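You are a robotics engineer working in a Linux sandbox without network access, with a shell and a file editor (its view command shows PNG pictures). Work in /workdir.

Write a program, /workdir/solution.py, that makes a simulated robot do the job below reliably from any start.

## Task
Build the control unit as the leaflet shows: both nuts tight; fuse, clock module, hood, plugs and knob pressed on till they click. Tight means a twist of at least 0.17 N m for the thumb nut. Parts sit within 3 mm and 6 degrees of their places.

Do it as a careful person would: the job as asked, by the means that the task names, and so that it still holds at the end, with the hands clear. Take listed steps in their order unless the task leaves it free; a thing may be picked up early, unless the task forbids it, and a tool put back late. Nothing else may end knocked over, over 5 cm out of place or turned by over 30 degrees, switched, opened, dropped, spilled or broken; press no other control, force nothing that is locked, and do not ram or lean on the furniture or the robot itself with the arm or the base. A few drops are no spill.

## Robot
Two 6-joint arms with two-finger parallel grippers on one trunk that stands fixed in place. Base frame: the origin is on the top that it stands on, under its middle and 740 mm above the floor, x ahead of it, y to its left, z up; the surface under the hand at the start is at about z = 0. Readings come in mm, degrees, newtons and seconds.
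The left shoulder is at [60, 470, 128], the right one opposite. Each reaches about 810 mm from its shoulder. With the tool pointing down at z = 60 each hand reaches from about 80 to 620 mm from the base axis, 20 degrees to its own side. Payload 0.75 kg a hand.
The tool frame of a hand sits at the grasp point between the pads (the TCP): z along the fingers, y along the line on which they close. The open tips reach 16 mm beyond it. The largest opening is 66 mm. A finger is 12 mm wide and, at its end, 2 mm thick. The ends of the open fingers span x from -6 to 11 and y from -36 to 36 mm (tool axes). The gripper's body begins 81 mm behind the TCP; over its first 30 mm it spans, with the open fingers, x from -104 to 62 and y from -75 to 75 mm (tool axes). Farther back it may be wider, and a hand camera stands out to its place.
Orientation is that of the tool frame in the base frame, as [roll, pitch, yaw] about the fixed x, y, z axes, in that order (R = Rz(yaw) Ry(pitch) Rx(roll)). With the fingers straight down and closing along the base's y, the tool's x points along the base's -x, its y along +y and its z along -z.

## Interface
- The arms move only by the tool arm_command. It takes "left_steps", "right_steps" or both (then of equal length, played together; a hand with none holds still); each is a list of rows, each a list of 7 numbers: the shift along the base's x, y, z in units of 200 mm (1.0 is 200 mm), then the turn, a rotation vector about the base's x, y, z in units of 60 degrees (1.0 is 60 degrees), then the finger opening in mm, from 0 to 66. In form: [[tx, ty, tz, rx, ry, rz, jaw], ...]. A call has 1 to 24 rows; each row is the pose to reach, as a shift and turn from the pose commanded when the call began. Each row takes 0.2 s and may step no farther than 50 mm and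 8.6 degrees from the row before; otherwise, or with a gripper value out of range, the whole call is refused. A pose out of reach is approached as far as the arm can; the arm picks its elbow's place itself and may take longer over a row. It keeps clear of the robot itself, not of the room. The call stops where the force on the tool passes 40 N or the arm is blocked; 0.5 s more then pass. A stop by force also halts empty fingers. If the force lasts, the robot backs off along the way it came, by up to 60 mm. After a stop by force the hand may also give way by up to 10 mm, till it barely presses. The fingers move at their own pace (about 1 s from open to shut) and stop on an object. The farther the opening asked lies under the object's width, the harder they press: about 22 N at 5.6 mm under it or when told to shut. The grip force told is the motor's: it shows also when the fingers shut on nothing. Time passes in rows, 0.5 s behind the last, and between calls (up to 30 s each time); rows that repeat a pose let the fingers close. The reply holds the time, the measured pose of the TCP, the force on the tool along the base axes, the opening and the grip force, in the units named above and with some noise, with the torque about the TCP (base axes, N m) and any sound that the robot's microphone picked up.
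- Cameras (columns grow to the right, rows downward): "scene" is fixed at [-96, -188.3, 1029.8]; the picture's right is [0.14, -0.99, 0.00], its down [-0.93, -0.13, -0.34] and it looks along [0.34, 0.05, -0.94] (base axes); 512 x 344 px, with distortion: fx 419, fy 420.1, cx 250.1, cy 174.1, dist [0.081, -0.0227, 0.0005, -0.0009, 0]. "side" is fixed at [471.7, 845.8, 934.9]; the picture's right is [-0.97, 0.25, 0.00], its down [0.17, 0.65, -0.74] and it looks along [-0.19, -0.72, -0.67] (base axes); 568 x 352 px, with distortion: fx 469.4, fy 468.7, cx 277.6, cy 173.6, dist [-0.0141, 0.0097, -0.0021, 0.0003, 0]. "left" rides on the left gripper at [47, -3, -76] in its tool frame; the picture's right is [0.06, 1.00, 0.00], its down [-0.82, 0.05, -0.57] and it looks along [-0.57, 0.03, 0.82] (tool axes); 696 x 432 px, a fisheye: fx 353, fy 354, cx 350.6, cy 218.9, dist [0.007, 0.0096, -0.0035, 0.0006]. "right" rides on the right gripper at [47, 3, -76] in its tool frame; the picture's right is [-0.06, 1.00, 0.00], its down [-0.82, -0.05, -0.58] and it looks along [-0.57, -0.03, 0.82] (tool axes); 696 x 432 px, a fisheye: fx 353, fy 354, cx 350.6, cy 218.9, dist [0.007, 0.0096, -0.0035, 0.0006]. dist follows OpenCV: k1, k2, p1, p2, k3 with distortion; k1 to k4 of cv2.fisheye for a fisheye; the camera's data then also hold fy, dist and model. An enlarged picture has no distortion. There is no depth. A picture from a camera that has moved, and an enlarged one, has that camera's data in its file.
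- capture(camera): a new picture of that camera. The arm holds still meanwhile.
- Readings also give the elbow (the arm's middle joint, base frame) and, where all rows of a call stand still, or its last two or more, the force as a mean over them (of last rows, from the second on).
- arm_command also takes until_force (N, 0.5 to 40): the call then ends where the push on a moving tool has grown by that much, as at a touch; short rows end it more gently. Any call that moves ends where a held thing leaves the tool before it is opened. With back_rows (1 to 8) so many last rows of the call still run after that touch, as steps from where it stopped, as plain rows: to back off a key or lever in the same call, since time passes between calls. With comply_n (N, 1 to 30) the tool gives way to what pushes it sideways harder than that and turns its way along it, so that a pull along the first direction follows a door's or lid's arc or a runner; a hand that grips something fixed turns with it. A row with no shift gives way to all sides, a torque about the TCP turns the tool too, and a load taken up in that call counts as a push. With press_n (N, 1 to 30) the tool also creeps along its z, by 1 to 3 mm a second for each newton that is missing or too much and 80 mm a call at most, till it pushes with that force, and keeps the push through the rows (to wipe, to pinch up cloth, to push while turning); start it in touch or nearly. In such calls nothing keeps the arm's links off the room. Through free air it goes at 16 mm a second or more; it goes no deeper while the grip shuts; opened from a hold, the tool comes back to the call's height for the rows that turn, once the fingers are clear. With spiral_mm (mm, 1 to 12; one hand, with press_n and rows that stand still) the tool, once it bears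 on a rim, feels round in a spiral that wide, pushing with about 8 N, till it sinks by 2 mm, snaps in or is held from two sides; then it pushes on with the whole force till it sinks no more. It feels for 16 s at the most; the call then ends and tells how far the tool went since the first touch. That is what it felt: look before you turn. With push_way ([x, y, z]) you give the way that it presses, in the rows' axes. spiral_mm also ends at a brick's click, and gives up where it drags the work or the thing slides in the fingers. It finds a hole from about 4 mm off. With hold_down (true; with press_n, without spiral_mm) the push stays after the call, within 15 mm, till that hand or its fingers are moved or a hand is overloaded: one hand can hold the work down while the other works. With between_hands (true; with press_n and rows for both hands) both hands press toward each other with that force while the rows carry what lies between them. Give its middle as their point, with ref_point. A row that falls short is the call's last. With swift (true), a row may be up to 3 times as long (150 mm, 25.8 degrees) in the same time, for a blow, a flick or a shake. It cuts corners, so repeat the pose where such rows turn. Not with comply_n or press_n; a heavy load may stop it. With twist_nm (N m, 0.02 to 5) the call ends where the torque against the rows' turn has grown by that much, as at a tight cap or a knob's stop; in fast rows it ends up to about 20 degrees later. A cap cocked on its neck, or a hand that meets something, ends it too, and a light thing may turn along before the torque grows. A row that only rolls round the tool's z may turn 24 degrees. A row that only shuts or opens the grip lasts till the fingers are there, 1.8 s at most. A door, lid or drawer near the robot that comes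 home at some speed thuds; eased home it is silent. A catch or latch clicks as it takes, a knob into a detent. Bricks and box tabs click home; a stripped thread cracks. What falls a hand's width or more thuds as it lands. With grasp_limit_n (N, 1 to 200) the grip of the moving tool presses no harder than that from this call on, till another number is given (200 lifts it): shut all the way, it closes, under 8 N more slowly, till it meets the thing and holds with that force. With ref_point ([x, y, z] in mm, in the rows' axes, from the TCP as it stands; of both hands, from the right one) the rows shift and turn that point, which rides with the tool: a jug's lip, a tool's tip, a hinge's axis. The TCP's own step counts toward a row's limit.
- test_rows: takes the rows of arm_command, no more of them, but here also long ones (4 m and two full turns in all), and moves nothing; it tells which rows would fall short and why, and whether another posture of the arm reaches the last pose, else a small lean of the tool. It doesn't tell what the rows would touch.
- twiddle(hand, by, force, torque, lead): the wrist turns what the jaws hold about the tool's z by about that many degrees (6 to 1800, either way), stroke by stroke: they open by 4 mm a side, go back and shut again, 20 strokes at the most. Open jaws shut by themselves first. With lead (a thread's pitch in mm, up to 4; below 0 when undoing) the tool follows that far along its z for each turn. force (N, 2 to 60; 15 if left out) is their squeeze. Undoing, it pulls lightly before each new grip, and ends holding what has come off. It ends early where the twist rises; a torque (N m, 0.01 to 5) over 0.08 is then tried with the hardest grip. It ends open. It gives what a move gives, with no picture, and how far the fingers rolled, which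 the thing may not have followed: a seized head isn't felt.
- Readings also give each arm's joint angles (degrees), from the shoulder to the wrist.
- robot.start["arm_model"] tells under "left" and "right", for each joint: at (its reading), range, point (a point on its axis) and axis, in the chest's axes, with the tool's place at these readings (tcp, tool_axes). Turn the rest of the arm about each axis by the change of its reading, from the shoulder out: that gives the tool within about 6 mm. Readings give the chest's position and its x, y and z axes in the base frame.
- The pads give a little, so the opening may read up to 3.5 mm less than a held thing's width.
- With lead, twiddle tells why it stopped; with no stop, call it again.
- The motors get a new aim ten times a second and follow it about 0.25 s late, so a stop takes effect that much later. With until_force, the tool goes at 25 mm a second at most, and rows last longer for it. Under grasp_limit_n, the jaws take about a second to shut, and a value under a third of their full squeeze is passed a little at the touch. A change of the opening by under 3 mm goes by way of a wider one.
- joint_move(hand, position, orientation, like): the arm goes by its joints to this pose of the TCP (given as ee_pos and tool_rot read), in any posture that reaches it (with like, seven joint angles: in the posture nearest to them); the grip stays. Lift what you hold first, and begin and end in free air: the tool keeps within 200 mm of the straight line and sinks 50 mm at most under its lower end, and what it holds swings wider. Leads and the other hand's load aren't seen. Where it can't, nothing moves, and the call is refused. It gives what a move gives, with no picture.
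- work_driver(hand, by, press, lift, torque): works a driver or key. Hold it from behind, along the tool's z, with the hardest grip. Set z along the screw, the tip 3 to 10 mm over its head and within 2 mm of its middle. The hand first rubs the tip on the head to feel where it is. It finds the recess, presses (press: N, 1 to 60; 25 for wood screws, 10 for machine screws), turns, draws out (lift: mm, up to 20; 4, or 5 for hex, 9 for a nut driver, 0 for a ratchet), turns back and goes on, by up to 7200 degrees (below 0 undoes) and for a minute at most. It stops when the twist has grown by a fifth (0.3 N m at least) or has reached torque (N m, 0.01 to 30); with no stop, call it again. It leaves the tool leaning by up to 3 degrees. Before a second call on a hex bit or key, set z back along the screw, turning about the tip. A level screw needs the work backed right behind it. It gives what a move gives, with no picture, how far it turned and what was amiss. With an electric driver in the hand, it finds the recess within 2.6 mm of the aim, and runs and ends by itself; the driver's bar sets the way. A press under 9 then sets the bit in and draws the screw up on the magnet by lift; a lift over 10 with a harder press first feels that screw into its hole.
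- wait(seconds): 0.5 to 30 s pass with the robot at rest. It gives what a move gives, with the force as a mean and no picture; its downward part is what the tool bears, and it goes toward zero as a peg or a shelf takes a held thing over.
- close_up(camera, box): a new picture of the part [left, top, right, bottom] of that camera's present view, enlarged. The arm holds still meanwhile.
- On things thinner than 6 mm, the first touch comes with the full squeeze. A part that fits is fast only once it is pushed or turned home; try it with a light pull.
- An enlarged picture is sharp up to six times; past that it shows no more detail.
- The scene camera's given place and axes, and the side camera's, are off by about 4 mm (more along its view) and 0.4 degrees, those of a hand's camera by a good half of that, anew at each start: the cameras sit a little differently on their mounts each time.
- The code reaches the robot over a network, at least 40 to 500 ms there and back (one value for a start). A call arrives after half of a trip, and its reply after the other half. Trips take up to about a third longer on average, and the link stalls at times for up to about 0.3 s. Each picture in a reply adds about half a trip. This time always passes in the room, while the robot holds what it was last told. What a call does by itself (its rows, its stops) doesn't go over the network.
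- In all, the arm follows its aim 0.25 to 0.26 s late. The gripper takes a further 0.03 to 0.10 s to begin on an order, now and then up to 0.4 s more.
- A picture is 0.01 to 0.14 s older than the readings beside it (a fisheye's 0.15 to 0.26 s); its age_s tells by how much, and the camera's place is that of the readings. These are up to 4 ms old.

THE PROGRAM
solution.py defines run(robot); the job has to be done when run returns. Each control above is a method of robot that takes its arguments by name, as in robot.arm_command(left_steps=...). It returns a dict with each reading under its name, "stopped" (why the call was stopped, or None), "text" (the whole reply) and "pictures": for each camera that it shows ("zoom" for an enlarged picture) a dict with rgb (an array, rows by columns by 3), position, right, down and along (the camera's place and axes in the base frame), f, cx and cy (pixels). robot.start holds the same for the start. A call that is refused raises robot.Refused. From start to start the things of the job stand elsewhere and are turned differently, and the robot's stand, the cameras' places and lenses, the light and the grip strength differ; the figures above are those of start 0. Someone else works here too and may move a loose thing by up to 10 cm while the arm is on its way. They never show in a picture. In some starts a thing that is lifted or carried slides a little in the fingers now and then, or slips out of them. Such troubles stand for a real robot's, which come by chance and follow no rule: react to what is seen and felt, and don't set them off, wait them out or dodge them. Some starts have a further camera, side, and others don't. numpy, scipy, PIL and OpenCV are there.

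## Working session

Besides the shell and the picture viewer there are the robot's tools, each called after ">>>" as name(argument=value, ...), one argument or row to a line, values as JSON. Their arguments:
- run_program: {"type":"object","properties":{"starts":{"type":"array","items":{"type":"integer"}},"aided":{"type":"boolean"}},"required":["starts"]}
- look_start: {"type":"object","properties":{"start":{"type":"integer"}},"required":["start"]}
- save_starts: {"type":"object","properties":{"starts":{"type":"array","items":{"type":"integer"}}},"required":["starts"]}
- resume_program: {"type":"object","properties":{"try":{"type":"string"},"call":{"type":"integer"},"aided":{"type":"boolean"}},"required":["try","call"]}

Start 0 reads:
clock: 0.0
left_ee_pos: [288.0, 3.6, 217.9]
left_tool_rot: [178.8, -0.6, 179.6]
left_contact_force: [-0.6, 1.3, -0.4]
left_torque: [-0.03, 0.0, 0.01]
left_opening: 66.0
left_grasp_force: 0.0
left_joint angles: [63.9, 41.1, 0.0, 28.9, 0.0, 111.4, 63.5]
left_elbow: [166.8, 252.3, 313.2]
right_ee_pos: [348.6, -380.9, 263.7]
right_tool_rot: [-179.7, -1.0, -179.9]
right_contact_force: [-0.1, -0.1, 0.5]
right_torque: [-0.01, 0.01, -0.01]
right_opening: 65.9
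right_grasp_force: 0.0
right_joint angles: [17.2, -9.9, 0.0, 94.3, 0.0, 96.7, 17.0]
right_elbow: [65.3, -467.4, 435.1]
chest position: [0.0, 0.1, 127.9]
chest axes: [[1.0, 0.0, 0.0], [0.0, 1.0, 0.0], [0.0, 0.0, 1.0]]
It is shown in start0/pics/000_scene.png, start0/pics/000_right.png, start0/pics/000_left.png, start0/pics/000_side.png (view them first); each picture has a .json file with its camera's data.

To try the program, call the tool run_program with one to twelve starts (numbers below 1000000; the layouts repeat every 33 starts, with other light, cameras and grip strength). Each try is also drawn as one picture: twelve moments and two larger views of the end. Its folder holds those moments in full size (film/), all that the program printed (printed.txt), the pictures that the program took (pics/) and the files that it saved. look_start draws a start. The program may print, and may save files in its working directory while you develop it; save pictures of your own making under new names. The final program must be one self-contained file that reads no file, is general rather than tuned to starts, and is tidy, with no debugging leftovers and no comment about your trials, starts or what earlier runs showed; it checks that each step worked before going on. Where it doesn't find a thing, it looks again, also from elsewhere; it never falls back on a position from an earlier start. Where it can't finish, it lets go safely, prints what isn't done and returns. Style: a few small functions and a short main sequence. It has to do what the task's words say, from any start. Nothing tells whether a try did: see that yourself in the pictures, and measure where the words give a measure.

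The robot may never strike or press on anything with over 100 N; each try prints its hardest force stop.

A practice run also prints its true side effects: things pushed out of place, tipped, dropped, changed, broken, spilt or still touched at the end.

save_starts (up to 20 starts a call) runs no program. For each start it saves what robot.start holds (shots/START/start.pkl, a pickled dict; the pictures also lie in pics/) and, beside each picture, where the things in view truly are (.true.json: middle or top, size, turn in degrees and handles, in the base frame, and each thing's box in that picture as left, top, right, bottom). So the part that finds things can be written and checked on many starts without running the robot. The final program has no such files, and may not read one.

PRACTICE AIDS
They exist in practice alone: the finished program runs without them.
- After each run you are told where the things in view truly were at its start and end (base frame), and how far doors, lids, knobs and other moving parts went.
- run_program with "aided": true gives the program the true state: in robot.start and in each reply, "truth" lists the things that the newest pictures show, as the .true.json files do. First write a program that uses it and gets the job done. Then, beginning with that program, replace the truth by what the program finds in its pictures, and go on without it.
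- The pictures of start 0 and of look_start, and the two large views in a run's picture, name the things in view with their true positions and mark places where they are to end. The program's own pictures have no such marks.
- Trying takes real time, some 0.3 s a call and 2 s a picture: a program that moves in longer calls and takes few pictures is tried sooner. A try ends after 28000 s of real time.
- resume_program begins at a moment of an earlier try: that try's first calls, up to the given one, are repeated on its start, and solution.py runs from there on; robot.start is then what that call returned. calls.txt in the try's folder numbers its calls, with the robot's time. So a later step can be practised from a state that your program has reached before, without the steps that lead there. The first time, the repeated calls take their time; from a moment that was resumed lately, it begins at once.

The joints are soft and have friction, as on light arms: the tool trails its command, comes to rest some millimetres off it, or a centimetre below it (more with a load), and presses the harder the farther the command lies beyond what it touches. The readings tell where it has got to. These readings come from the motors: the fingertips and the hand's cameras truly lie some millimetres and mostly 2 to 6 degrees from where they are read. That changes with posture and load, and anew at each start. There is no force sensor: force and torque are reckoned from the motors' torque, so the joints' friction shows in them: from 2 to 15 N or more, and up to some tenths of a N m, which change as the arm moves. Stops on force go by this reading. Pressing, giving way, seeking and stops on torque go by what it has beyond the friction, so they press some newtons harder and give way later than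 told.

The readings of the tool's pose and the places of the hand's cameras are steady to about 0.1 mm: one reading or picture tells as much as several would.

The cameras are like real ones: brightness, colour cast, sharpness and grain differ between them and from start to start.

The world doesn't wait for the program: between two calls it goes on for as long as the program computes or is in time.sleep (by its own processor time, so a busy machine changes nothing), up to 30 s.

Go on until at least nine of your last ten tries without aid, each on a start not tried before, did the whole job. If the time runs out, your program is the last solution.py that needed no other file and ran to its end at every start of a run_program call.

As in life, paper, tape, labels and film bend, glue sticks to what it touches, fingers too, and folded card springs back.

```bash
cd /workdir; ls -laR . | head -60; nproc; free -g; python3 -c "import cv2, numpy, scipy; print(cv2.__version__, numpy.__version__, scipy.__version__)"; python3 --version
```

```text
.:
total 16
drwxr-xr-x  4 agent agent 4096 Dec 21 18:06 .
drwxr-xr-x 22 root  root  4096 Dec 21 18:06 ..
drwxr-xr-x  2 agent agent 4096 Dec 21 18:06 pics
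drwxr-xr-x  3 agent agent 4096 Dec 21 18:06 start0

./pics:
total 8
drwxr-xr-x 2 agent agent 4096 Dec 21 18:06 .
drwxr-xr-x 4 agent agent 4096 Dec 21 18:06 ..

./start0:
total 12
drwxr-xr-x 3 agent agent 4096 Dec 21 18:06 .
drwxr-xr-x 4 agent agent 4096 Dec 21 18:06 ..
drwxr-xr-x 2 agent agent 4096 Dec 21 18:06 pics

./start0/pics:
total 1272
drwxr-xr-x 2 agent agent   4096 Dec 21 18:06 .
drwxr-xr-x 3 agent agent   4096 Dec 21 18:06 ..
-rw-r--r-- 1 agent agent    269 Jan  1  1970 000_left.json
-rw-r--r-- 1 agent agent 389422 Jan  1  1970 000_left.png
-rw-r--r-- 1 agent agent    272 Jan  1  1970 000_right.json
-rw-r--r-- 1 agent agent 346960 Jan  1  1970 000_right.png
-rw-r--r-- 1 agent agent    275 Jan  1  1970 000_scene.json
-rw-r--r-- 1 agent agent 257070 Jan  1  1970 000_scene.png
-rw-r--r-- 1 agent agent    273 Jan  1  1970 000_side.json
-rw-r--r-- 1 agent agent 276212 Jan  1  1970 000_side.png
2
               total        used        free      shared  buff/cache   available
Mem:               3           0           3           0           0           3
Swap:              0           0           0
4.12.0 2.3.5 1.16.1
Python 3.13.15
```

View /workdir/start0/pics/000_scene.png

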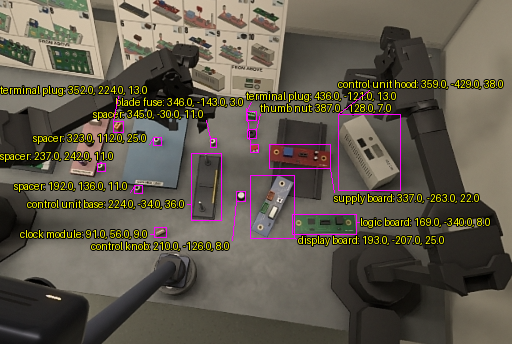

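View /workdir/start0/pics/000_right.png

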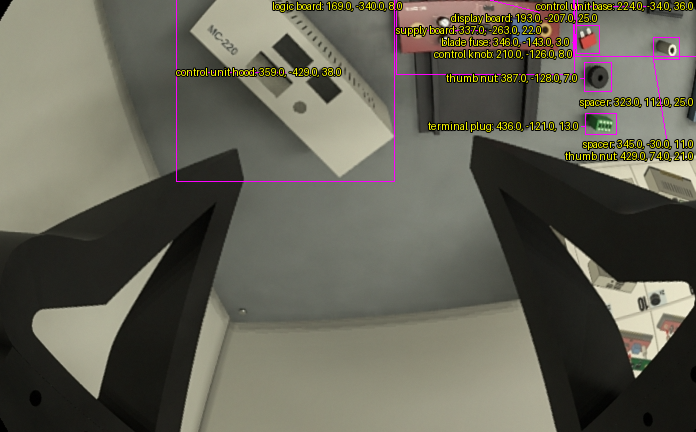

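View /workdir/start0/pics/000_left.png

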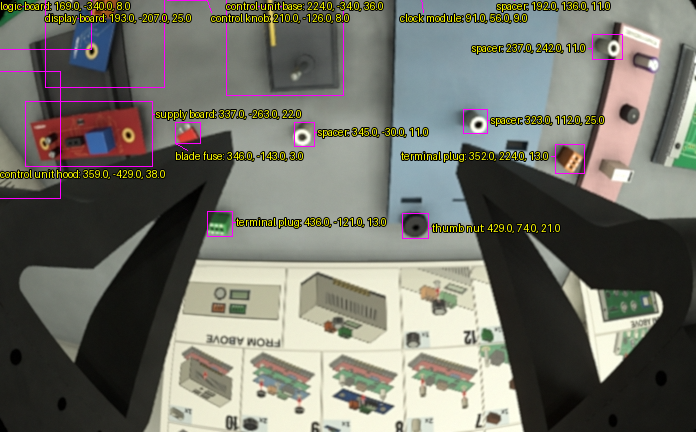

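View /workdir/start0/pics/000_side.png

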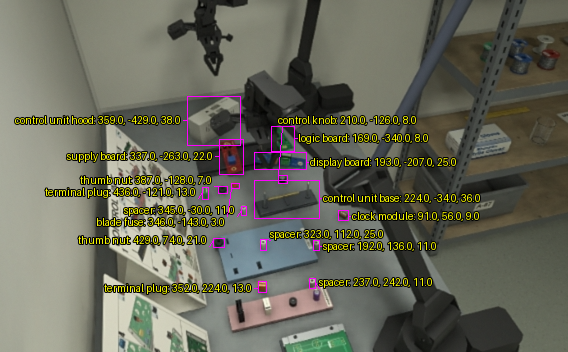

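>>> save_starts(
  starts=[0,1,2,3,4,5,6,7,8,9,10,11,12,13,14,15,16,17,18,19],
)

```text
shots/0: start.pkl, pics/000_scene.true.json, pics/000_right.true.json, pics/000_left.true.json, pics/000_side.true.json
shots/1: start.pkl, pics/000_scene.true.json, pics/000_right.true.json, pics/000_left.true.json, pics/000_side.true.json
shots/2: start.pkl, pics/000_scene.true.json, pics/000_right.true.json, pics/000_left.true.json, pics/000_side.true.json
shots/3: start.pkl, pics/000_scene.true.json, pics/000_right.true.json, pics/000_left.true.json, pics/000_side.true.json
shots/4: start.pkl, pics/000_scene.true.json, pics/000_right.true.json, pics/000_left.true.json, pics/000_side.true.json
shots/5: start.pkl, pics/000_scene.true.json, pics/000_right.true.json, pics/000_left.true.json, pics/000_side.true.json
shots/6: start.pkl, pics/000_scene.true.json, pics/000_right.true.json, pics/000_left.true.json, pics/000_side.true.json
shots/7: start.pkl, pics/000_scene.true.json, pics/000_right.true.json, pics/000_left.true.json, pics/000_side.true.json
shots/8: start.pkl, pics/000_scene.true.json, pics/000_right.true.json, pics/000_left.true.json, pics/000_side.true.json
shots/9: start.pkl, pics/000_scene.true.json, pics/000_right.true.json, pics/000_left.true.json, pics/000_side.true.json
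shots/10: start.pkl, pics/000_scene.true.json, pics/000_right.true.json, pics/000_left.true.json, pics/000_side.true.json
shots/11: start.pkl, pics/000_scene.true.json, pics/000_right.true.json, pics/000_left.true.json, pics/000_side.true.json
shots/12: start.pkl, pics/000_scene.true.json, pics/000_right.true.json, pics/000_left.true.json, pics/000_side.true.json
shots/13: start.pkl, pics/000_scene.true.json, pics/000_right.true.json, pics/000_left.true.json, pics/000_side.true.json
shots/14: start.pkl, pics/000_scene.true.json, pics/000_right.true.json, pics/000_left.true.json, pics/000_side.true.json
shots/15: start.pkl, pics/000_scene.true.json, pics/000_right.true.json, pics/000_left.true.json, pics/000_side.true.json
shots/16: start.pkl, pics/000_scene.true.json, pics/000_right.true.json, pics/000_left.true.json, pics/000_side.true.json
shots/17: start.pkl, pics/000_scene.true.json, pics/000_right.true.json, pics/000_left.true.json, pics/000_side.true.json
shots/18: start.pkl, pics/000_scene.true.json, pics/000_right.true.json, pics/000_left.true.json, pics/000_side.true.json
shots/19: start.pkl, pics/000_scene.true.json, pics/000_right.true.json, pics/000_left.true.json, pics/000_side.true.json
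```

```bash
cd /workdir; cat start0/pics/*.json; ls -R shots | head -40
```

```text
{"position": [242.0, -1.1, 294.1], "right": [-0.0519, 0.9984, 0.0211], "down": [0.8229, 0.0308, 0.5673], "along": [0.5657, 0.0469, -0.8232], "f": 353.0, "cx": 350.6, "cy": 218.9, "fy": 354.0, "dist": [0.007, 0.0096, -0.0035, 0.0006], "model": "fisheye", "age_s": 0.215}{"position": [303.8, -378.3, 340.1], "right": [0.059, 0.9983, -0.0069], "down": [0.8264, -0.0449, 0.5613], "along": [0.5599, -0.0388, -0.8277], "f": 353.0, "cx": 350.6, "cy": 218.9, "fy": 354.0, "dist": [0.007, 0.0096, -0.0035, 0.0006], "model": "fisheye", "age_s": 0.198}{"position": [-96.0, -188.3, 1029.8], "right": [0.1387, -0.9903, 0.0], "down": [-0.9296, -0.1302, -0.3448], "along": [0.3415, 0.0478, -0.9387], "f": 419.0, "cx": 250.1, "cy": 174.1, "fy": 420.1, "dist": [0.081, -0.0227, 0.0005, -0.0009, 0], "model": "radial", "age_s": 0.073}{"position": [471.7, 845.8, 934.9], "right": [-0.9673, 0.2535, 0.0], "down": [0.1702, 0.6496, -0.741], "along": [-0.1879, -0.7168, -0.6715], "f": 469.4, "cx": 277.6, "cy": 173.6, "fy": 468.7, "dist": [-0.0141, 0.0097, -0.0021, 0.0003, 0], "model": "radial", "age_s": 0.074}shots:
0
1
10
11
12
13
14
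15
16
17
18
19
2
3
4
5
6
7
8
9

shots/0:
pics
start.pkl

shots/0/pics:
000_left.json
000_left.png
000_left.true.json
000_right.json
000_right.png
000_right.true.json
000_scene.json
000_scene.png
000_scene.true.json
000_side.json
000_side.png
000_side.true.json
```

```bash
cd /workdir; cat shots/0/pics/000_scene.true.json; echo; python3 -c "
import pickle, pprint
s=pickle.load(open('shots/0/start.pkl','rb'))
for k,v in s.items():
    if k=='pictures':
        for c,p in v.items():
            print(c,{a:(b.shape if a=='rgb' else b) for a,b in p.items()})
    else: print(k, repr(v)[:3000])
"
```

```text
{"time_s": 0.0, "things": [{"name": "control unit base", "centre": [224.0, -34.0, 36.0], "size": [170.0, 58.0, 72.0], "yaw": 3.0, "tilt": 0, "foot_top_z": [0.0, 72.0], "box": [191, 153, 221, 220]}, {"name": "supply board", "centre": [337.0, -263.0, 22.0], "size": [156.0, 46.0, 18.0], "yaw": -90.0, "tilt": 0, "foot_top_z": [13.0, 31.0], "box": [269, 144, 330, 168]}, {"name": "logic board", "centre": [169.0, -340.0, 8.0], "size": [156.0, 46.0, 17.0], "yaw": -81.0, "tilt": 0, "foot_top_z": [0.0, 17.0], "box": [292, 214, 356, 234]}, {"name": "display board", "centre": [193.0, -207.0, 25.0], "size": [156.0, 46.0, 32.0], "yaw": -19.0, "tilt": 7, "foot_top_z": [0.0, 50.0], "box": [250, 175, 294, 238]}, {"name": "spacer", "centre": [237.0, 242.0, 11.0], "size": [14.0, 14.0, 22.0], "yaw": 113.0, "tilt": 0, "foot_top_z": [0.0, 22.0], "box": [97, 163, 105, 171]}, {"name": "spacer", "centre": [323.0, 112.0, 25.0], "size": [14.0, 14.0, 22.0], "yaw": 119.0, "tilt": 0, "foot_top_z": [14.0, 36.0], "box": [153, 137, 161, 145]}, {"name": "spacer", "centre": [345.0, -30.0, 11.0], "size": [14.0, 14.0, 22.0], "yaw": 7.0, "tilt": 0, "foot_top_z": [0.0, 22.0], "box": [210, 138, 216, 147]}, {"name":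 "spacer", "centre": [192.0, 136.0, 11.0], "size": [14.0, 14.0, 22.0], "yaw": 160.0, "tilt": 0, "foot_top_z": [0.0, 22.0], "box": [134, 185, 142, 193]}, {"name": "thumb nut", "centre": [429.0, 74.0, 21.0], "size": [24.0, 24.0, 13.0], "yaw": 60.0, "tilt": 0, "foot_top_z": [14.0, 27.0]}, {"name": "thumb nut", "centre": [387.0, -128.0, 7.0], "size": [24.0, 24.0, 13.0], "yaw": 1.0, "tilt": 0, "foot_top_z": [0.0, 13.0], "box": [247, 129, 256, 138]}, {"name": "blade fuse", "centre": [346.0, -143.0, 3.0], "size": [19.0, 5.0, 19.0], "yaw": 115.0, "tilt": 90, "foot_top_z": [0.0, 5.0], "box": [250, 144, 258, 152]}, {"name": "clock module", "centre": [91.0, 56.0, 9.0], "size": [24.0, 14.0, 18.0], "yaw": -56.0, "tilt": 0, "foot_top_z": [0.0, 19.0], "box": [154, 227, 166, 237]}, {"name": "terminal plug", "centre": [436.0, -121.0, 13.0], "size": [24.0, 13.0, 26.0], "yaw": -95.0, "tilt": 0, "foot_top_z": [0.0, 26.0], "box": [246, 111, 256, 120]}, {"name": "terminal plug", "centre": [352.0, 224.0, 13.0], "size": [19.0, 13.0, 26.0], "yaw": 160.0, "tilt": 0, "foot_top_z": [0.0, 26.0], "box": [113, 121, 123, 132]}, {"name": "control knob", "centre": [210.0, -126.0, 8.0], "size": [22.0, 22.0, 16.0], "yaw": -96.0, "tilt": 0, "foot_top_z": [0.0, 16.0], "box": [236, 191, 245, 201]}, {"name": "control unit hood", "centre": [359.0, -429.0, 38.0], "size": [170.0, 58.0, 77.0], "yaw": 33.0, "tilt": 0, "foot_top_z": [0.0, 77.0], "box": [338, 114, 400, 190]}]}
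stopped None
text 'clock: 0.0\nleft_ee_pos: [288.0, 3.6, 217.9]\nleft_tool_rot: [178.8, -0.6, 179.6]\nleft_contact_force: [-0.6, 1.3, -0.4]\nleft_torque: [-0.03, 0.0, 0.01]\nleft_opening: 66.0\nleft_grasp_force: 0.0\nleft_joint angles: [63.9, 41.1, 0.0, 28.9, 0.0, 111.4, 63.5]\nleft_elbow: [166.8, 252.3, 313.2]\nright_ee_pos: [348.6, -380.9, 263.7]\nright_tool_rot: [-179.7, -1.0, -179.9]\nright_contact_force: [-0.1, -0.1, 0.5]\nright_torque: [-0.01, 0.01, -0.01]\nright_opening: 65.9\nright_grasp_force: 0.0\nright_joint angles: [17.2, -9.9, 0.0, 94.3, 0.0, 96.7, 17.0]\nright_elbow: [65.3, -467.4, 435.1]\nchest position: [0.0, 0.1, 127.9]\nchest axes: [[1.0, 0.0, 0.0], [0.0, 1.0, 0.0], [0.0, 0.0, 1.0]]'
clock 0.0
left_ee_pos [288.0, 3.6, 217.9]
left_tool_rot [178.8, -0.6, 179.6]
left_contact_force [-0.6, 1.3, -0.4]
left_torque [-0.03, 0.0, 0.01]
left_opening 66.0
left_grasp_force 0.0
left_joint angles [63.9, 41.1, 0.0, 28.9, 0.0, 111.4, 63.5]
left_elbow [166.8, 252.3, 313.2]
right_ee_pos [348.6, -380.9, 263.7]
right_tool_rot [-179.7, -1.0, -179.9]
right_contact_force [-0.1, -0.1, 0.5]
right_torque [-0.01, 0.01, -0.01]
right_opening 65.9
right_grasp_force 0.0
right_joint angles [17.2, -9.9, 0.0, 94.3, 0.0, 96.7, 17.0]
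right_elbow [65.3, -467.4, 435.1]
chest position [0.0, 0.1, 127.9]
chest axes [[1.0, 0.0, 0.0], [0.0, 1.0, 0.0], [0.0, 0.0, 1.0]]
scene {'position': array([ -96. , -188.3, 1029.8]), 'right': array([ 0.1387, -0.9903,  0.    ]), 'down': array([-0.9296, -0.1302, -0.3448]), 'along': array([ 0.3415,  0.0478, -0.9387]), 'f': 419.0, 'cx': 250.1, 'cy': 174.1, 'fy': 420.1, 'dist': array([ 0.081 , -0.0227,  0.0005, -0.0009,  0.    ]), 'model': 'radial', 'age_s': 0.073, 'rgb': (344, 512, 3)}
right {'position': array([ 303.8, -378.3,  340.1]), 'right': array([ 0.059 ,  0.9983, -0.0069]), 'down': array([ 0.8264, -0.0449,  0.5613]), 'along': array([ 0.5599, -0.0388, -0.8277]), 'f': 353.0, 'cx': 350.6, 'cy': 218.9, 'fy': 354.0, 'dist': array([ 0.007 ,  0.0096, -0.0035,  0.0006]), 'model': 'fisheye', 'age_s': 0.198, 'rgb': (432, 696, 3)}
left {'position': array([242. ,  -1.1, 294.1]), 'right': array([-0.0519,  0.9984,  0.0211]), 'down': array([0.8229, 0.0308, 0.5673]), 'along': array([ 0.5657,  0.0469, -0.8232]), 'f': 353.0, 'cx': 350.6, 'cy': 218.9, 'fy': 354.0, 'dist': array([ 0.007 ,  0.0096, -0.0035,  0.0006]), 'model': 'fisheye', 'age_s': 0.215, 'rgb': (432, 696, 3)}
side {'position': array([471.7, 845.8, 934.9]), 'right': array([-0.9673,  0.2535,  0.    ]), 'down': array([ 0.1702,  0.6496, -0.741 ]), 'along': array([-0.1879, -0.7168, -0.6715]), 'f': 469.4, 'cx': 277.6, 'cy': 173.6, 'fy': 468.7, 'dist': array([-0.0141,  0.0097, -0.0021,  0.0003,  0.    ]), 'model': 'radial', 'age_s': 0.074, 'rgb': (352, 568, 3)}
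arm_model {'left': {'at': [63.94, 41.1, 0.0, 28.88, 0.04, 111.39, 63.5], 'range': [[-175.0, 175.0], [-104.0, 70.0], [0.0, 0.0], [2.0, 178.0], [-175.0, 175.0], [-105.0, 126.0], [-175.0, 175.0]], 'point': [[60.0, 470.0, -48.0], [60.0, 470.0, 0.0], [60.0, 470.0, 0.0], [166.3, 252.5, 187.0], [248.9, 83.7, 255.4], [290.2, -0.7, 289.6], [289.0, 1.5, 184.9]], 'axis': [[0.0, 0.0, -1.0], [0.8984, 0.4393, 0.0], [0.0, 0.0, 0.0], [0.8984, 0.4393, 0.0], [-0.4127, 0.8441, -0.3423], [0.8985, 0.439, -0.0007], [0.0112, -0.0212, 0.9997]], 'slides': [False, False, False, False, False, False, False], 'tcp': [288.0, 3.5, 89.9], 'tool_axes': [[-0.9999, 0.007, 0.0105], [0.0072, 0.9998, 0.0212], [-0.0104, 0.0212, -0.9997]]}, 'right': {'at': [17.17, -9.9, 0.0, 94.27, -0.02, 96.7, 17.04], 'range': [[-175.0, 175.0], [-104.0, 70.0], [0.0, 0.0], [2.0, 178.0], [-175.0, 175.0], [-105.0, 126.0], [-175.0, 175.0]], 'point': [[60.0, -470.0, -48.0], [60.0, -470.0, 0.0], [60.0, -470.0, 0.0], [66.7, -467.9, 305.8], [256.9, -409.2, 325.5], [352.0, -379.8, 335.3], [350.1, -380.4, 230.6]], 'axis': [[0.0, 0.0, 1.0], [-0.2952, 0.9554, 0.0], [0.0, 0.0, 0.0], [-0.2952, 0.9554, 0.0], [0.9508, 0.2938, 0.0983], [-0.2952, 0.9554, -0.0004], [-0.0176, -0.0058, -0.9998]], 'slides': [False, False, False, False, False, False, False], 'tcp': [348.5, -380.9, 135.6], 'tool_axes': [[-0.9999, -0.0014, 0.0168], [-0.0015, 1.0, -0.0058], [-0.0168, -0.0058, -0.9998]]}}
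```

```bash
cd /workdir; python3 -c "
import cv2, numpy as np
ims=[cv2.imread(f'shots/{i}/pics/000_scene.png') for i in range(12)]
ims=[cv2.resize(i,(640,430)) for i in ims]
cv2.imwrite('pics/m1.png', np.vstack([np.hstack(ims[r*3:r*3+3]) for r in range(4)]))
for i in range(20):
    print(i,[cv2.imread(f'shots/{i}/pics/000_{c}.png').shape for c in ('scene','left','right')])
"
```

```text
0 [(344, 512, 3), (432, 696, 3), (432, 696, 3)]
1 [(344, 512, 3), (432, 696, 3), (432, 696, 3)]
2 [(344, 512, 3), (432, 696, 3), (432, 696, 3)]
3 [(344, 512, 3), (432, 696, 3), (432, 696, 3)]
4 [(344, 512, 3), (432, 696, 3), (432, 696, 3)]
5 [(344, 512, 3), (432, 696, 3), (432, 696, 3)]
6 [(344, 512, 3), (432, 696, 3), (432, 696, 3)]
7 [(344, 512, 3), (432, 696, 3), (432, 696, 3)]
8 [(344, 512, 3), (432, 696, 3), (432, 696, 3)]
9 [(344, 512, 3), (432, 696, 3), (432, 696, 3)]
10 [(344, 512, 3), (432, 696, 3), (432, 696, 3)]
11 [(344, 512, 3), (432, 696, 3), (432, 696, 3)]
12 [(344, 512, 3), (432, 696, 3), (432, 696, 3)]
13 [(344, 512, 3), (432, 696, 3), (432, 696, 3)]
14 [(344, 512, 3), (432, 696, 3), (432, 696, 3)]
15 [(344, 512, 3), (432, 696, 3), (432, 696, 3)]
16 [(344, 512, 3), (432, 696, 3), (432, 696, 3)]
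17 [(344, 512, 3), (432, 696, 3), (432, 696, 3)]
18 [(344, 512, 3), (432, 696, 3), (432, 696, 3)]
19 [(344, 512, 3), (432, 696, 3), (432, 696, 3)]
```

View /workdir/pics/m1.png

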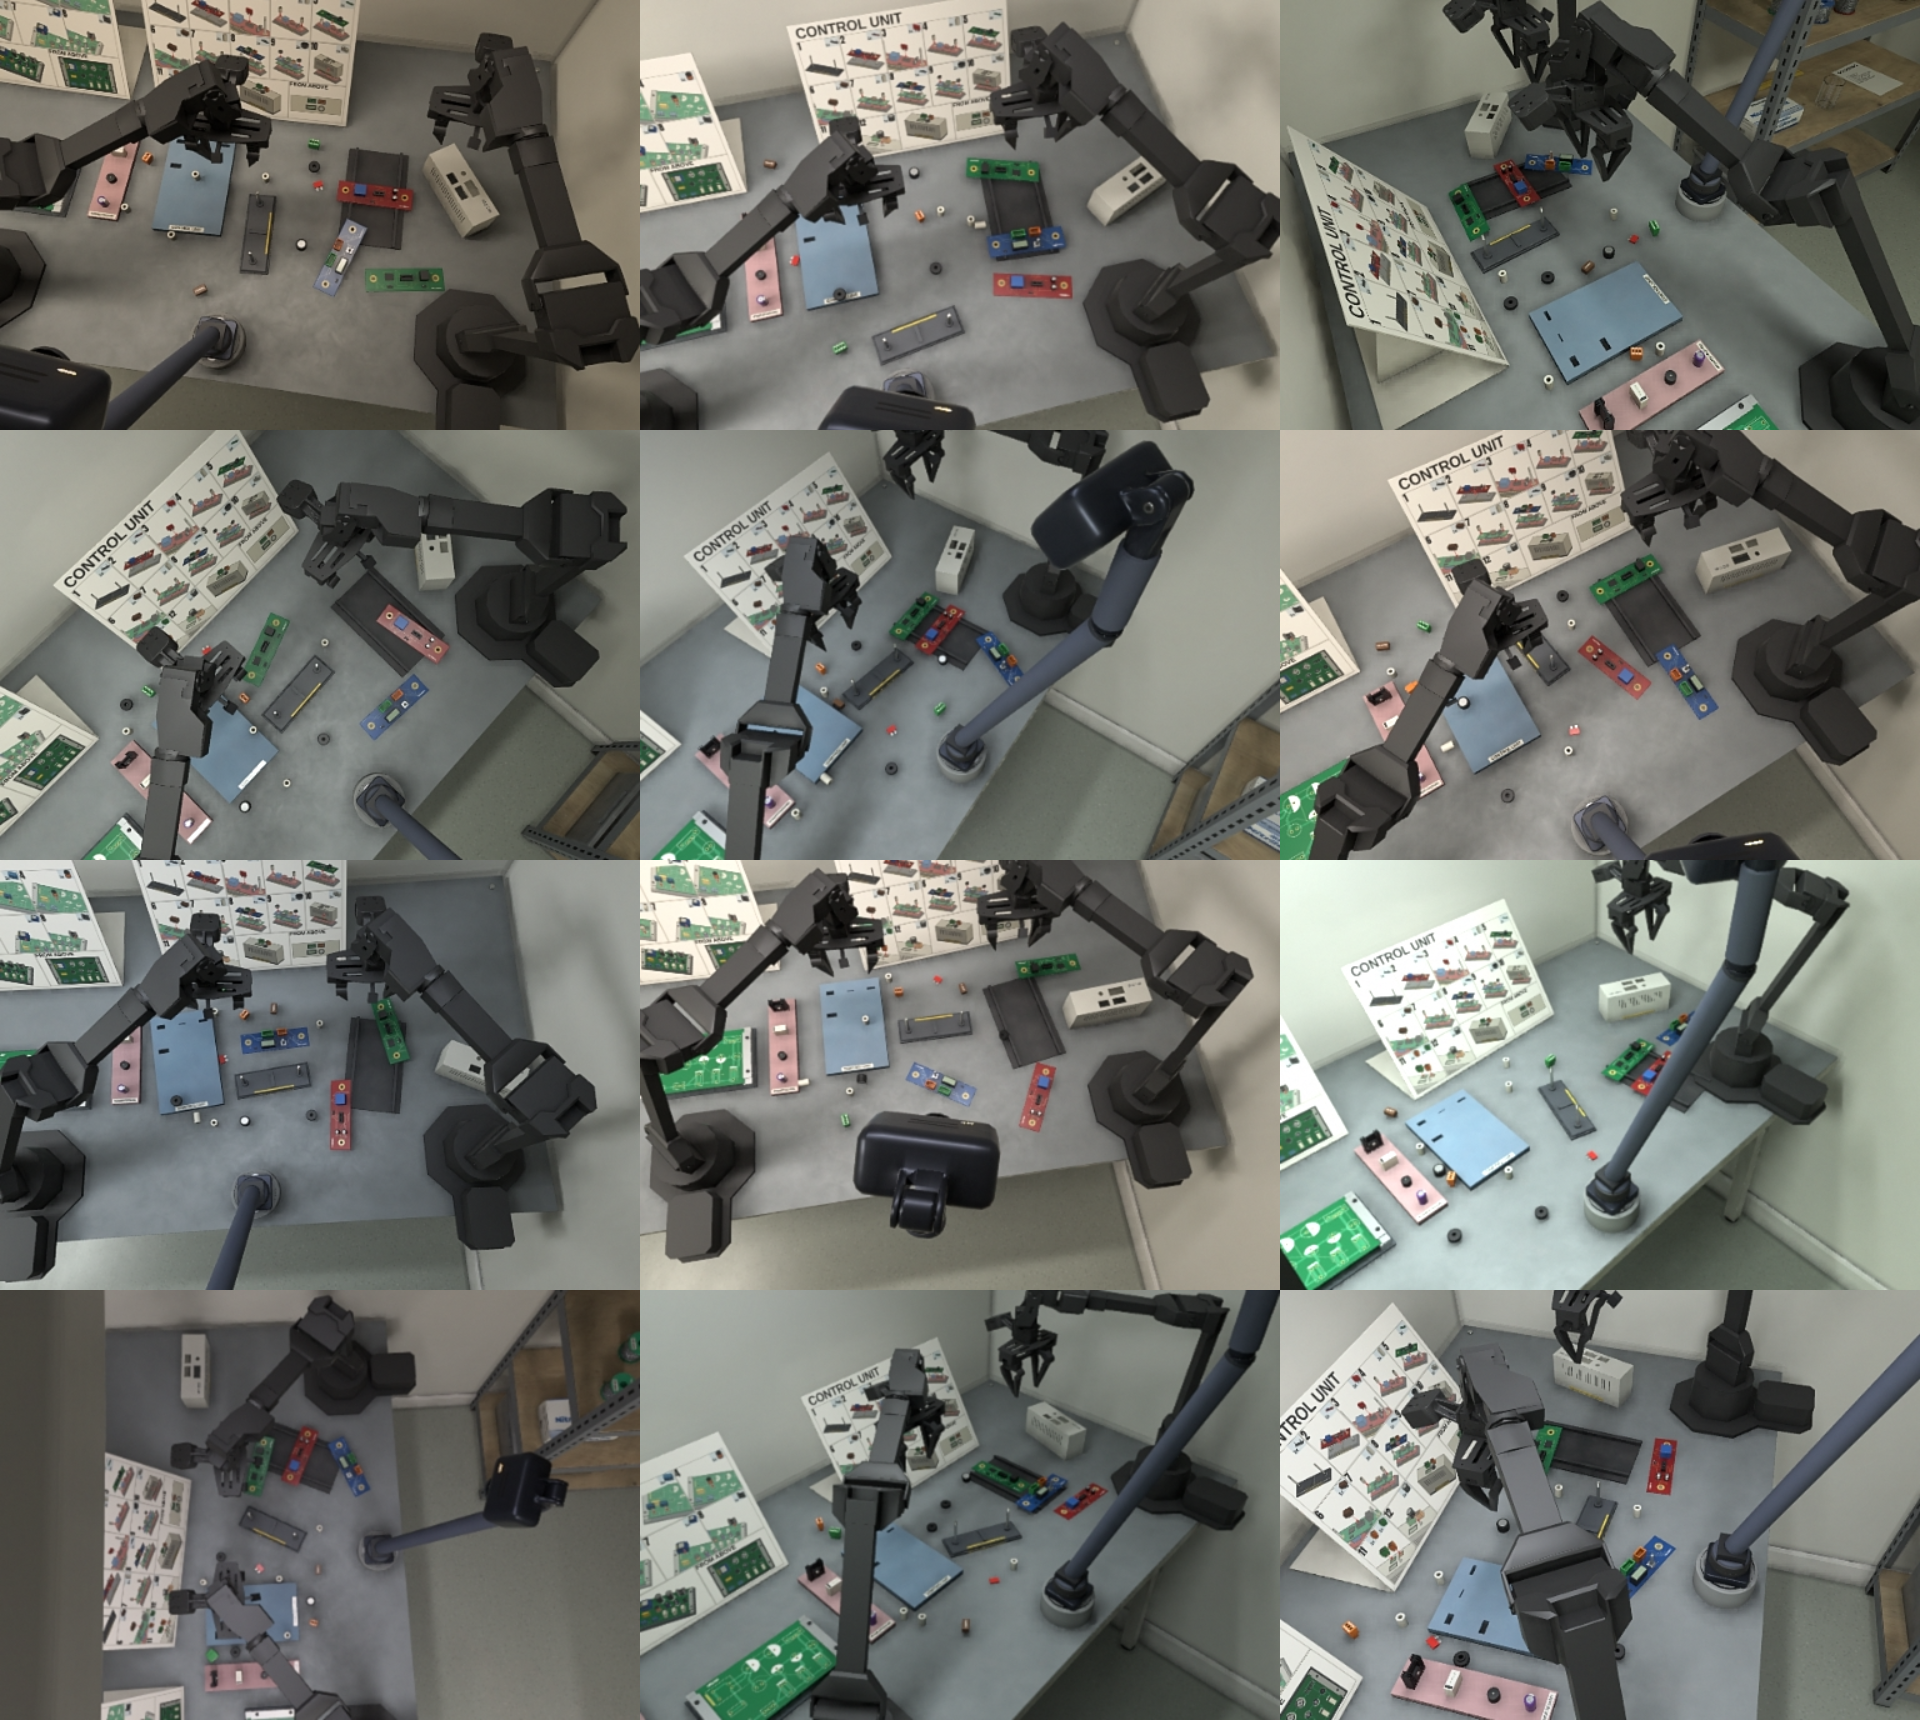

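```bash
cd /workdir; cat > solution.py <<'EOF'
import numpy as np, time
def run(robot):
    print(dir(robot))
    t=time.time()
    r=robot.close_up(camera='scene', box=[45,25,235,195])
    print(r['text'], {k:(v.shape if k=='rgb' else v) for k,v in r['pictures']['zoom'].items()})
    for box in ([45,50,130,130],[100,30,200,110],[70,110,160,190],[140,90,230,170]):
        r=robot.close_up(camera='scene', box=box)
    r=robot.close_up(camera='left', box=[200,100,500,400])
    print(r['text'], {k:(v.shape if k=='rgb' else v) for k,v in r['pictures']['zoom'].items()})
    r=robot.arm_command(left_steps=[[0,0,0.1,0,0,0,66]])
    print(r['text'], r.keys(), r['pictures'].keys())
    print(time.time()-t)
EOF
python3 - <<'EOF'
import json,glob
for i in range(20):
    th={}
    for f in sorted(glob.glob(f'/workdir/shots/{i}/pics/*.true.json')):
        for t in json.load(open(f))['things']:
            th[(t['name'],tuple(t['centre']))]=t
    print('--- start',i,len(th))
    print('; '.join(f"{t['name']} {[int(v) for v in t['centre']]} y{int(t['yaw'])} t{t['tilt']}" for t in th.values()))
EOF
```

```text
--- start 0 16
control unit base [224, -34, 36] y3 t0; supply board [337, -263, 22] y-90 t0; logic board [169, -340, 8] y-81 t0; display board [193, -207, 25] y-19 t7; spacer [237, 242, 11] y113 t0; spacer [323, 112, 25] y119 t0; spacer [345, -30, 11] y7 t0; spacer [192, 136, 11] y160 t0; thumb nut [429, 74, 21] y60 t0; thumb nut [387, -128, 7] y1 t0; blade fuse [346, -143, 3] y115 t90; clock module [91, 56, 9] y-56 t0; terminal plug [436, -121, 13] y-95 t0; terminal plug [352, 224, 13] y160 t0; control knob [210, -126, 8] y-96 t0; control unit hood [359, -429, 38] y33 t0
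--- start 1 16
control unit base [113, -42, 36] y98 t0; supply board [158, -283, 9] y-105 t0; logic board [420, -290, 21] y72 t0; display board [247, -293, 29] y-94 t0; spacer [353, -139, 11] y176 t0; spacer [318, -195, 11] y-123 t0; spacer [418, 179, 11] y150 t0; spacer [307, -212, 7] y174 t90; thumb nut [234, -102, 7] y-156 t0; thumb nut [219, 91, 21] y101 t0; blade fuse [318, 172, 3] y-27 t90; clock module [544, 195, 9] y65 t0; terminal plug [119, 105, 13] y-74 t0; terminal plug [350, -94, 13] y16 t0; control knob [457, -103, 8] y71 t0; control unit hood [309, -532, 38] y114 t0
--- start 2 16
control unit base [387, -97, 36] y5 t0; supply board [315, -255, 22] y-90 t0; logic board [440, -227, 16] y-93 t18; display board [202, -263, 24] y-34 t8; spacer [442, -29, 11] y161 t0; spacer [278, 236, 11] y142 t0; spacer [459, 194, 11] y42 t0; spacer [179, -61, 11] y-99 t0; thumb nut [371, 13, 7] y-9 t0; thumb nut [452, 30, 7] y-111 t0; blade fuse [178, 9, 3] y-153 t90; clock module [297, 33, 9] y19 t0; terminal plug [131, 16, 13] y-103 t0; terminal plug [317, 225, 13] y-33 t0; control knob [241, 19, 8] y-105 t0; control unit hood [293, -454, 38] y52 t0
--- start 3 16
control unit base [260, -43, 36] y-88 t0; supply board [171, -299, 18] y-174 t8; logic board [377, -63, 8] y-71 t0; display board [97, -160, 16] y-95 t0; spacer [153, 102, 11] y30 t0; spacer [273, 73, 25] y95 t0; spacer [460, 250, 11] y-97 t0; spacer [292, -158, 11] y-126 t0; thumb nut [502, 216, 7] y-116 t0; thumb nut [158, -11, 7] y-10 t0; blade fuse [466, 23, 3] y-106 t90; clock module [409, 89, 17] y-90 t0; terminal plug [487, 165, 13] y-171 t0; terminal plug [333, 40, 13] y-180 t0; control knob [182, 192, 8] y138 t0; control unit hood [266, -463, 38] y137 t0
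--- start 4 16
control unit base [264, -51, 36] y-98 t0; supply board [226, -240, 22] y-88 t0; logic board [304, -238, 21] y-88 t0; display board [56, -252, 23] y156 t5; spacer [193, 269, 11] y-74 t0; spacer [389, 255, 23] y-94 t0; spacer [197, 189, 7] y-92 t90; spacer [335, 49, 11] y21 t0; thumb nut [103, 100, 7] y169 t0; thumb nut [364, -87, 7] y-92 t0; blade fuse [156, 33, 3] y70 t90; clock module [291, 54, 7] y180 t90; terminal plug [98, -61, 13] y79 t0; terminal plug [382, 11, 13] y173 t0; control knob [170, -171, 11] y142 t16; control unit hood [315, -434, 38] y109 t0
--- start 5 16
control unit base [364, -66, 36] y-172 t0; supply board [243, -183, 9] y18 t0; logic board [393, -305, 21] y-90 t0; display board [144, -289, 18] y0 t2; spacer [142, -19, 11] y8 t0; spacer [362, -154, 11] y152 t0; spacer [269, 170, 7] y-2 t90; spacer [455, 198, 11] y92 t0; thumb nut [131, 116, 7] y-150 t0; thumb nut [430, -172, 7] y84 t0; blade fuse [174, -50, 3] y-113 t90; clock module [515, 190, 9] y65 t0; terminal plug [510, 103, 13] y-146 t0; terminal plug [408, 176, 10] y-79 t90; control knob [324, 106, 22] y97 t0; control unit hood [292, -522, 38] y-101 t0
--- start 6 16
control unit base [244, -42, 36] y-83 t0; supply board [158, -187, 16] y175 t19; logic board [345, -315, 18] y11 t10; display board [340, -50, 16] y-86 t0; spacer [154, 89, 11] y2 t0; spacer [412, 85, 11] y45 t0; spacer [169, 128, 7] y96 t90; spacer [369, -156, 11] y85 t0; thumb nut [207, 170, 21] y123 t0; thumb nut [159, -125, 7] y-20 t0; blade fuse [302, 69, 3] y-163 t90; clock module [414, -51, 9] y-7 t0; terminal plug [461, 68, 13] y140 t0; terminal plug [400, 16, 13] y136 t0; control knob [155, 23, 8] y177 t0; control unit hood [231, -498, 38] y64 t0
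--- start 7 16
control unit base [292, -48, 36] y90 t0; supply board [92, -253, 9] y154 t0; logic board [410, -342, 16] y94 t6; display board [152, -43, 16] y58 t0; spacer [159, 158, 11] y81 t0; spacer [431, 44, 11] y-54 t0; spacer [198, 259, 7] y-178 t90; spacer [321, 107, 25] y-136 t0; thumb nut [495, 198, 7] y-76 t0; thumb nut [244, -204, 15] y156 t56; blade fuse [414, -70, 3] y48 t90; clock module [377, -127, 9] y-168 t0; terminal plug [95, 172, 13] y-170 t0; terminal plug [388, 25, 13] y-92 t0; control knob [187, 131, 11] y-98 t88; control unit hood [275, -441, 38] y94 t0
--- start 8 16
control unit base [243, -109, 36] y-16 t0; supply board [177, -328, 22] y-81 t0; logic board [254, -315, 21] y-81 t0; display board [252, -509, 16] y-88 t0; spacer [351, 173, 11] y93 t0; spacer [441, -105, 11] y-180 t0; spacer [185, 87, 11] y6 t0; spacer [372, -59, 11] y-44 t0; thumb nut [146, 234, 7] y157 t0; thumb nut [77, 99, 7] y0 t0; blade fuse [112, -57, 3] y-7 t90; clock module [480, 164, 9] y-158 t0; terminal plug [372, -178, 13] y-83 t0; terminal plug [245, 172, 13] y-46 t0; control knob [284, 175, 8] y171 t0; control unit hood [390, -478, 38] y-114 t0
--- start 9 16
control unit base [262, -72, 36] y152 t0; supply board [182, -259, 22] y-114 t0; logic board [291, -238, 20] y-107 t8; display board [55, -222, 25] y115 t7; spacer [440, 54, 11] y31 t0; spacer [235, 194, 25] y-111 t0; spacer [250, 56, 11] y25 t0; spacer [142, -66, 11] y-85 t0; thumb nut [396, -7, 7] y-57 t0; thumb nut [365, 228, 7] y-176 t0; blade fuse [301, 28, 3] y-50 t90; clock module [151, 38, 9] y85 t0; terminal plug [423, 231, 7] y-140 t90; terminal plug [170, 168, 13] y158 t0; control knob [174, 115, 8] y-116 t0; control unit hood [443, -492, 38] y-92 t0
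--- start 10 16
control unit base [248, -37, 36] y-115 t0; supply board [164, -301, 9] y-93 t0; logic board [366, -242, 12] y-178 t0; display board [244, -252, 29] y-88 t0; spacer [368, 246, 11] y43 t0; spacer [177, 217, 11] y-125 t0; spacer [142, -16, 11] y135 t0; spacer [213, 231, 11] y75 t0; thumb nut [351, 16, 7] y-35 t0; thumb nut [386, -64, 7] y1 t0; blade fuse [149, 39, 3] y-126 t90; clock module [107, 172, 9] y129 t0; terminal plug [490, 180, 13] y32 t0; terminal plug [539, 184, 13] y154 t0; control knob [419, -174, 10] y0 t13; control unit hood [363, -464, 38] y-15 t0
--- start 11 16
control unit base [244, -46, 36] y-94 t0; supply board [146, -253, 9] y94 t0; logic board [384, -203, 21] y92 t9; display board [140, 9, 16] y-115 t0; spacer [480, 204, 11] y35 t0; spacer [457, 116, 11] y95 t0; spacer [323, -123, 11] y176 t0; spacer [169, -111, 11] y-150 t0; thumb nut [141, 171, 7] y170 t0; thumb nut [366, 239, 7] y-73 t180; blade fuse [419, 221, 3] y150 t90; clock module [467, -211, 9] y-141 t0; terminal plug [349, -30, 13] y96 t0; terminal plug [545, 240, 13] y-24 t0; control knob [397, -19, 8] y-51 t0; control unit hood [344, -459, 38] y163 t0
--- start 12 16
control unit base [248, -126, 36] y128 t0; supply board [297, -307, 22] y-88 t0; logic board [375, -304, 21] y-88 t0; display board [209, -450, 18] y-88 t2; spacer [365, -125, 11] y-63 t0; spacer [378, -15, 25] y-126 t0; spacer [149, -248, 11] y85 t0; spacer [148, -103, 11] y-153 t0; thumb nut [116, -29, 7] y90 t0; thumb nut [451, -101, 7] y-157 t0; blade fuse [408, -184, 3] y115 t90; clock module [173, 25, 9] y-119 t0; terminal plug [164, 131, 13] y126 t0; terminal plug [203, 123, 13] y-162 t0; control knob [443, -236, 8] y-31 t0; control unit hood [424, -506, 38] y-89 t0
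--- start 13 16
control unit base [273, -9, 36] y-93 t0; supply board [387, 23, 9] y-106 t0; logic board [277, -288, 21] y159 t0; display board [185, -28, 16] y82 t0; spacer [413, 202, 25] y74 t0; spacer [294, 175, 25] y169 t0; spacer [464, 203, 11] y87 t0; spacer [250, -120, 11] y-125 t0; thumb nut [507, 266, 7] y-78 t0; thumb nut [216, 217, 21] y-54 t0; blade fuse [110, 212, 3] y-39 t90; clock module [476, -37, 9] y76 t0; terminal plug [351, 276, 13] y-76 t0; terminal plug [75, 211, 13] y89 t0; control knob [306, 270, 8] y-118 t0; control unit hood [374, -429, 38] y-16 t0
--- start 14 16
control unit base [169, -69, 36] y-174 t0; supply board [336, -177, 19] y-85 t7; logic board [419, -167, 18] y-102 t7; display board [208, -314, 27] y-175 t8; spacer [352, -67, 11] y-119 t0; spacer [303, 246, 7] y-171 t90; spacer [496, 192, 11] y31 t0; spacer [250, 219, 7] y-179 t90; thumb nut [340, 89, 21] y-137 t0; thumb nut [74, -168, 7] y-46 t0; blade fuse [176, 124, 3] y-147 t90; clock module [321, -28, 9] y95 t0; terminal plug [86, 87, 13] y-44 t0; terminal plug [141, 209, 13] y-101 t0; control knob [175, -145, 8] y-14 t0; control unit hood [440, -479, 38] y-46 t0
--- start 15 16
control unit base [293, -107, 36] y-179 t0; supply board [160, -239, 9] y-104 t0; logic board [373, -309, 20] y4 t10; display board [262, -244, 29] y-104 t0; spacer [168, 43, 11] y162 t0; spacer [413, -58, 11] y-4 t0; spacer [178, 243, 11] y124 t0; spacer [428, 120, 11] y156 t0; thumb nut [275, 41, 7] y-171 t0; thumb nut [272, -27, 7] y-9 t0; blade fuse [445, -118, 3] y93 t90; clock module [343, 29, 9] y6 t0; terminal plug [344, -30, 13] y168 t0; terminal plug [383, 37, 13] y-20 t0; control knob [482, 239, 8] y-151 t0; control unit hood [296, -411, 38] y173 t0
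--- start 16 16
control unit base [272, -52, 36] y-95 t0; supply board [308, -248, 22] y-95 t0; logic board [433, -115, 8] y-92 t0; display board [185, -255, 24] y-96 t23; spacer [152, -14, 11] y139 t0; spacer [354, -98, 11] y160 t0; spacer [245, 152, 25] y-176 t0; spacer [453, 265, 11] y-80 t0; thumb nut [346, -37, 7] y-69 t0; thumb nut [145, 89, 7] y112 t0; blade fuse [262, 223, 3] y-60 t90; clock module [175, -89, 9] y-30 t0; terminal plug [423, -5, 13] y167 t0; terminal plug [512, 180, 13] y-10 t0; control knob [334, 74, 22] y31 t0; control unit hood [263, -423, 38] y0 t0
--- start 17 16
control unit base [265, -50, 36] y-90 t0; supply board [219, -277, 22] y-96 t0; logic board [297, -284, 21] y-96 t0; display board [47, -276, 18] y-153 t2; spacer [239, 69, 11] y112 t0; spacer [268, -164, 11] y53 t0; spacer [172, -6, 11] y180 t0; spacer [326, -82, 11] y175 t0; thumb nut [337, 169, 21] y12 t0; thumb nut [369, -120, 7] y22 t0; blade fuse [195, -65, 3] y-67 t90; clock module [451, 252, 9] y92 t0; terminal plug [164, 120, 13] y9 t0; terminal plug [143, -71, 13] y-45 t0; control knob [424, -147, 8] y74 t0; control unit hood [341, -503, 38] y-134 t0
--- start 18 16
control unit base [156, -12, 36] y-156 t0; supply board [277, -266, 22] y-107 t0; logic board [352, -288, 21] y-107 t0; display board [145, -150, 22] y-14 t17; spacer [372, 247, 11] y-43 t0; spacer [396, -10, 11] y79 t0; spacer [298, 51, 7] y176 t90; spacer [507, 189, 11] y-134 t0; thumb nut [146, 180, 7] y158 t0; thumb nut [461, 6, 7] y-66 t0; blade fuse [297, 180, 17] y179 t0; clock module [347, -9, 9] y39 t0; terminal plug [388, -62, 13] y-122 t0; terminal plug [274, -6, 13] y32 t0; control knob [299, -87, 8] y-105 t0; control unit hood [353, -498, 38] y-90 t0
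--- start 19 16
control unit base [271, -55, 36] y90 t0; supply board [250, -249, 22] y-87 t0; logic board [368, -231, 18] y-90 t21; display board [89, -277, 23] y162 t5; spacer [239, 231, 11] y167 t0; spacer [354, 231, 11] y69 t0; spacer [173, -81, 11] y122 t0; spacer [346, -126, 11] y-65 t0; thumb nut [418, -108, 7] y81 t0; thumb nut [355, 127, 21] y97 t0; blade fuse [190, -38, 3] y8 t90; clock module [165, 76, 9] y-1 t0; terminal plug [148, 178, 13] y141 t0; terminal plug [147, 19, 13] y74 t0; control knob [361, 191, 22] y160 t0; control unit hood [251, -514, 38] y-87 t0
```

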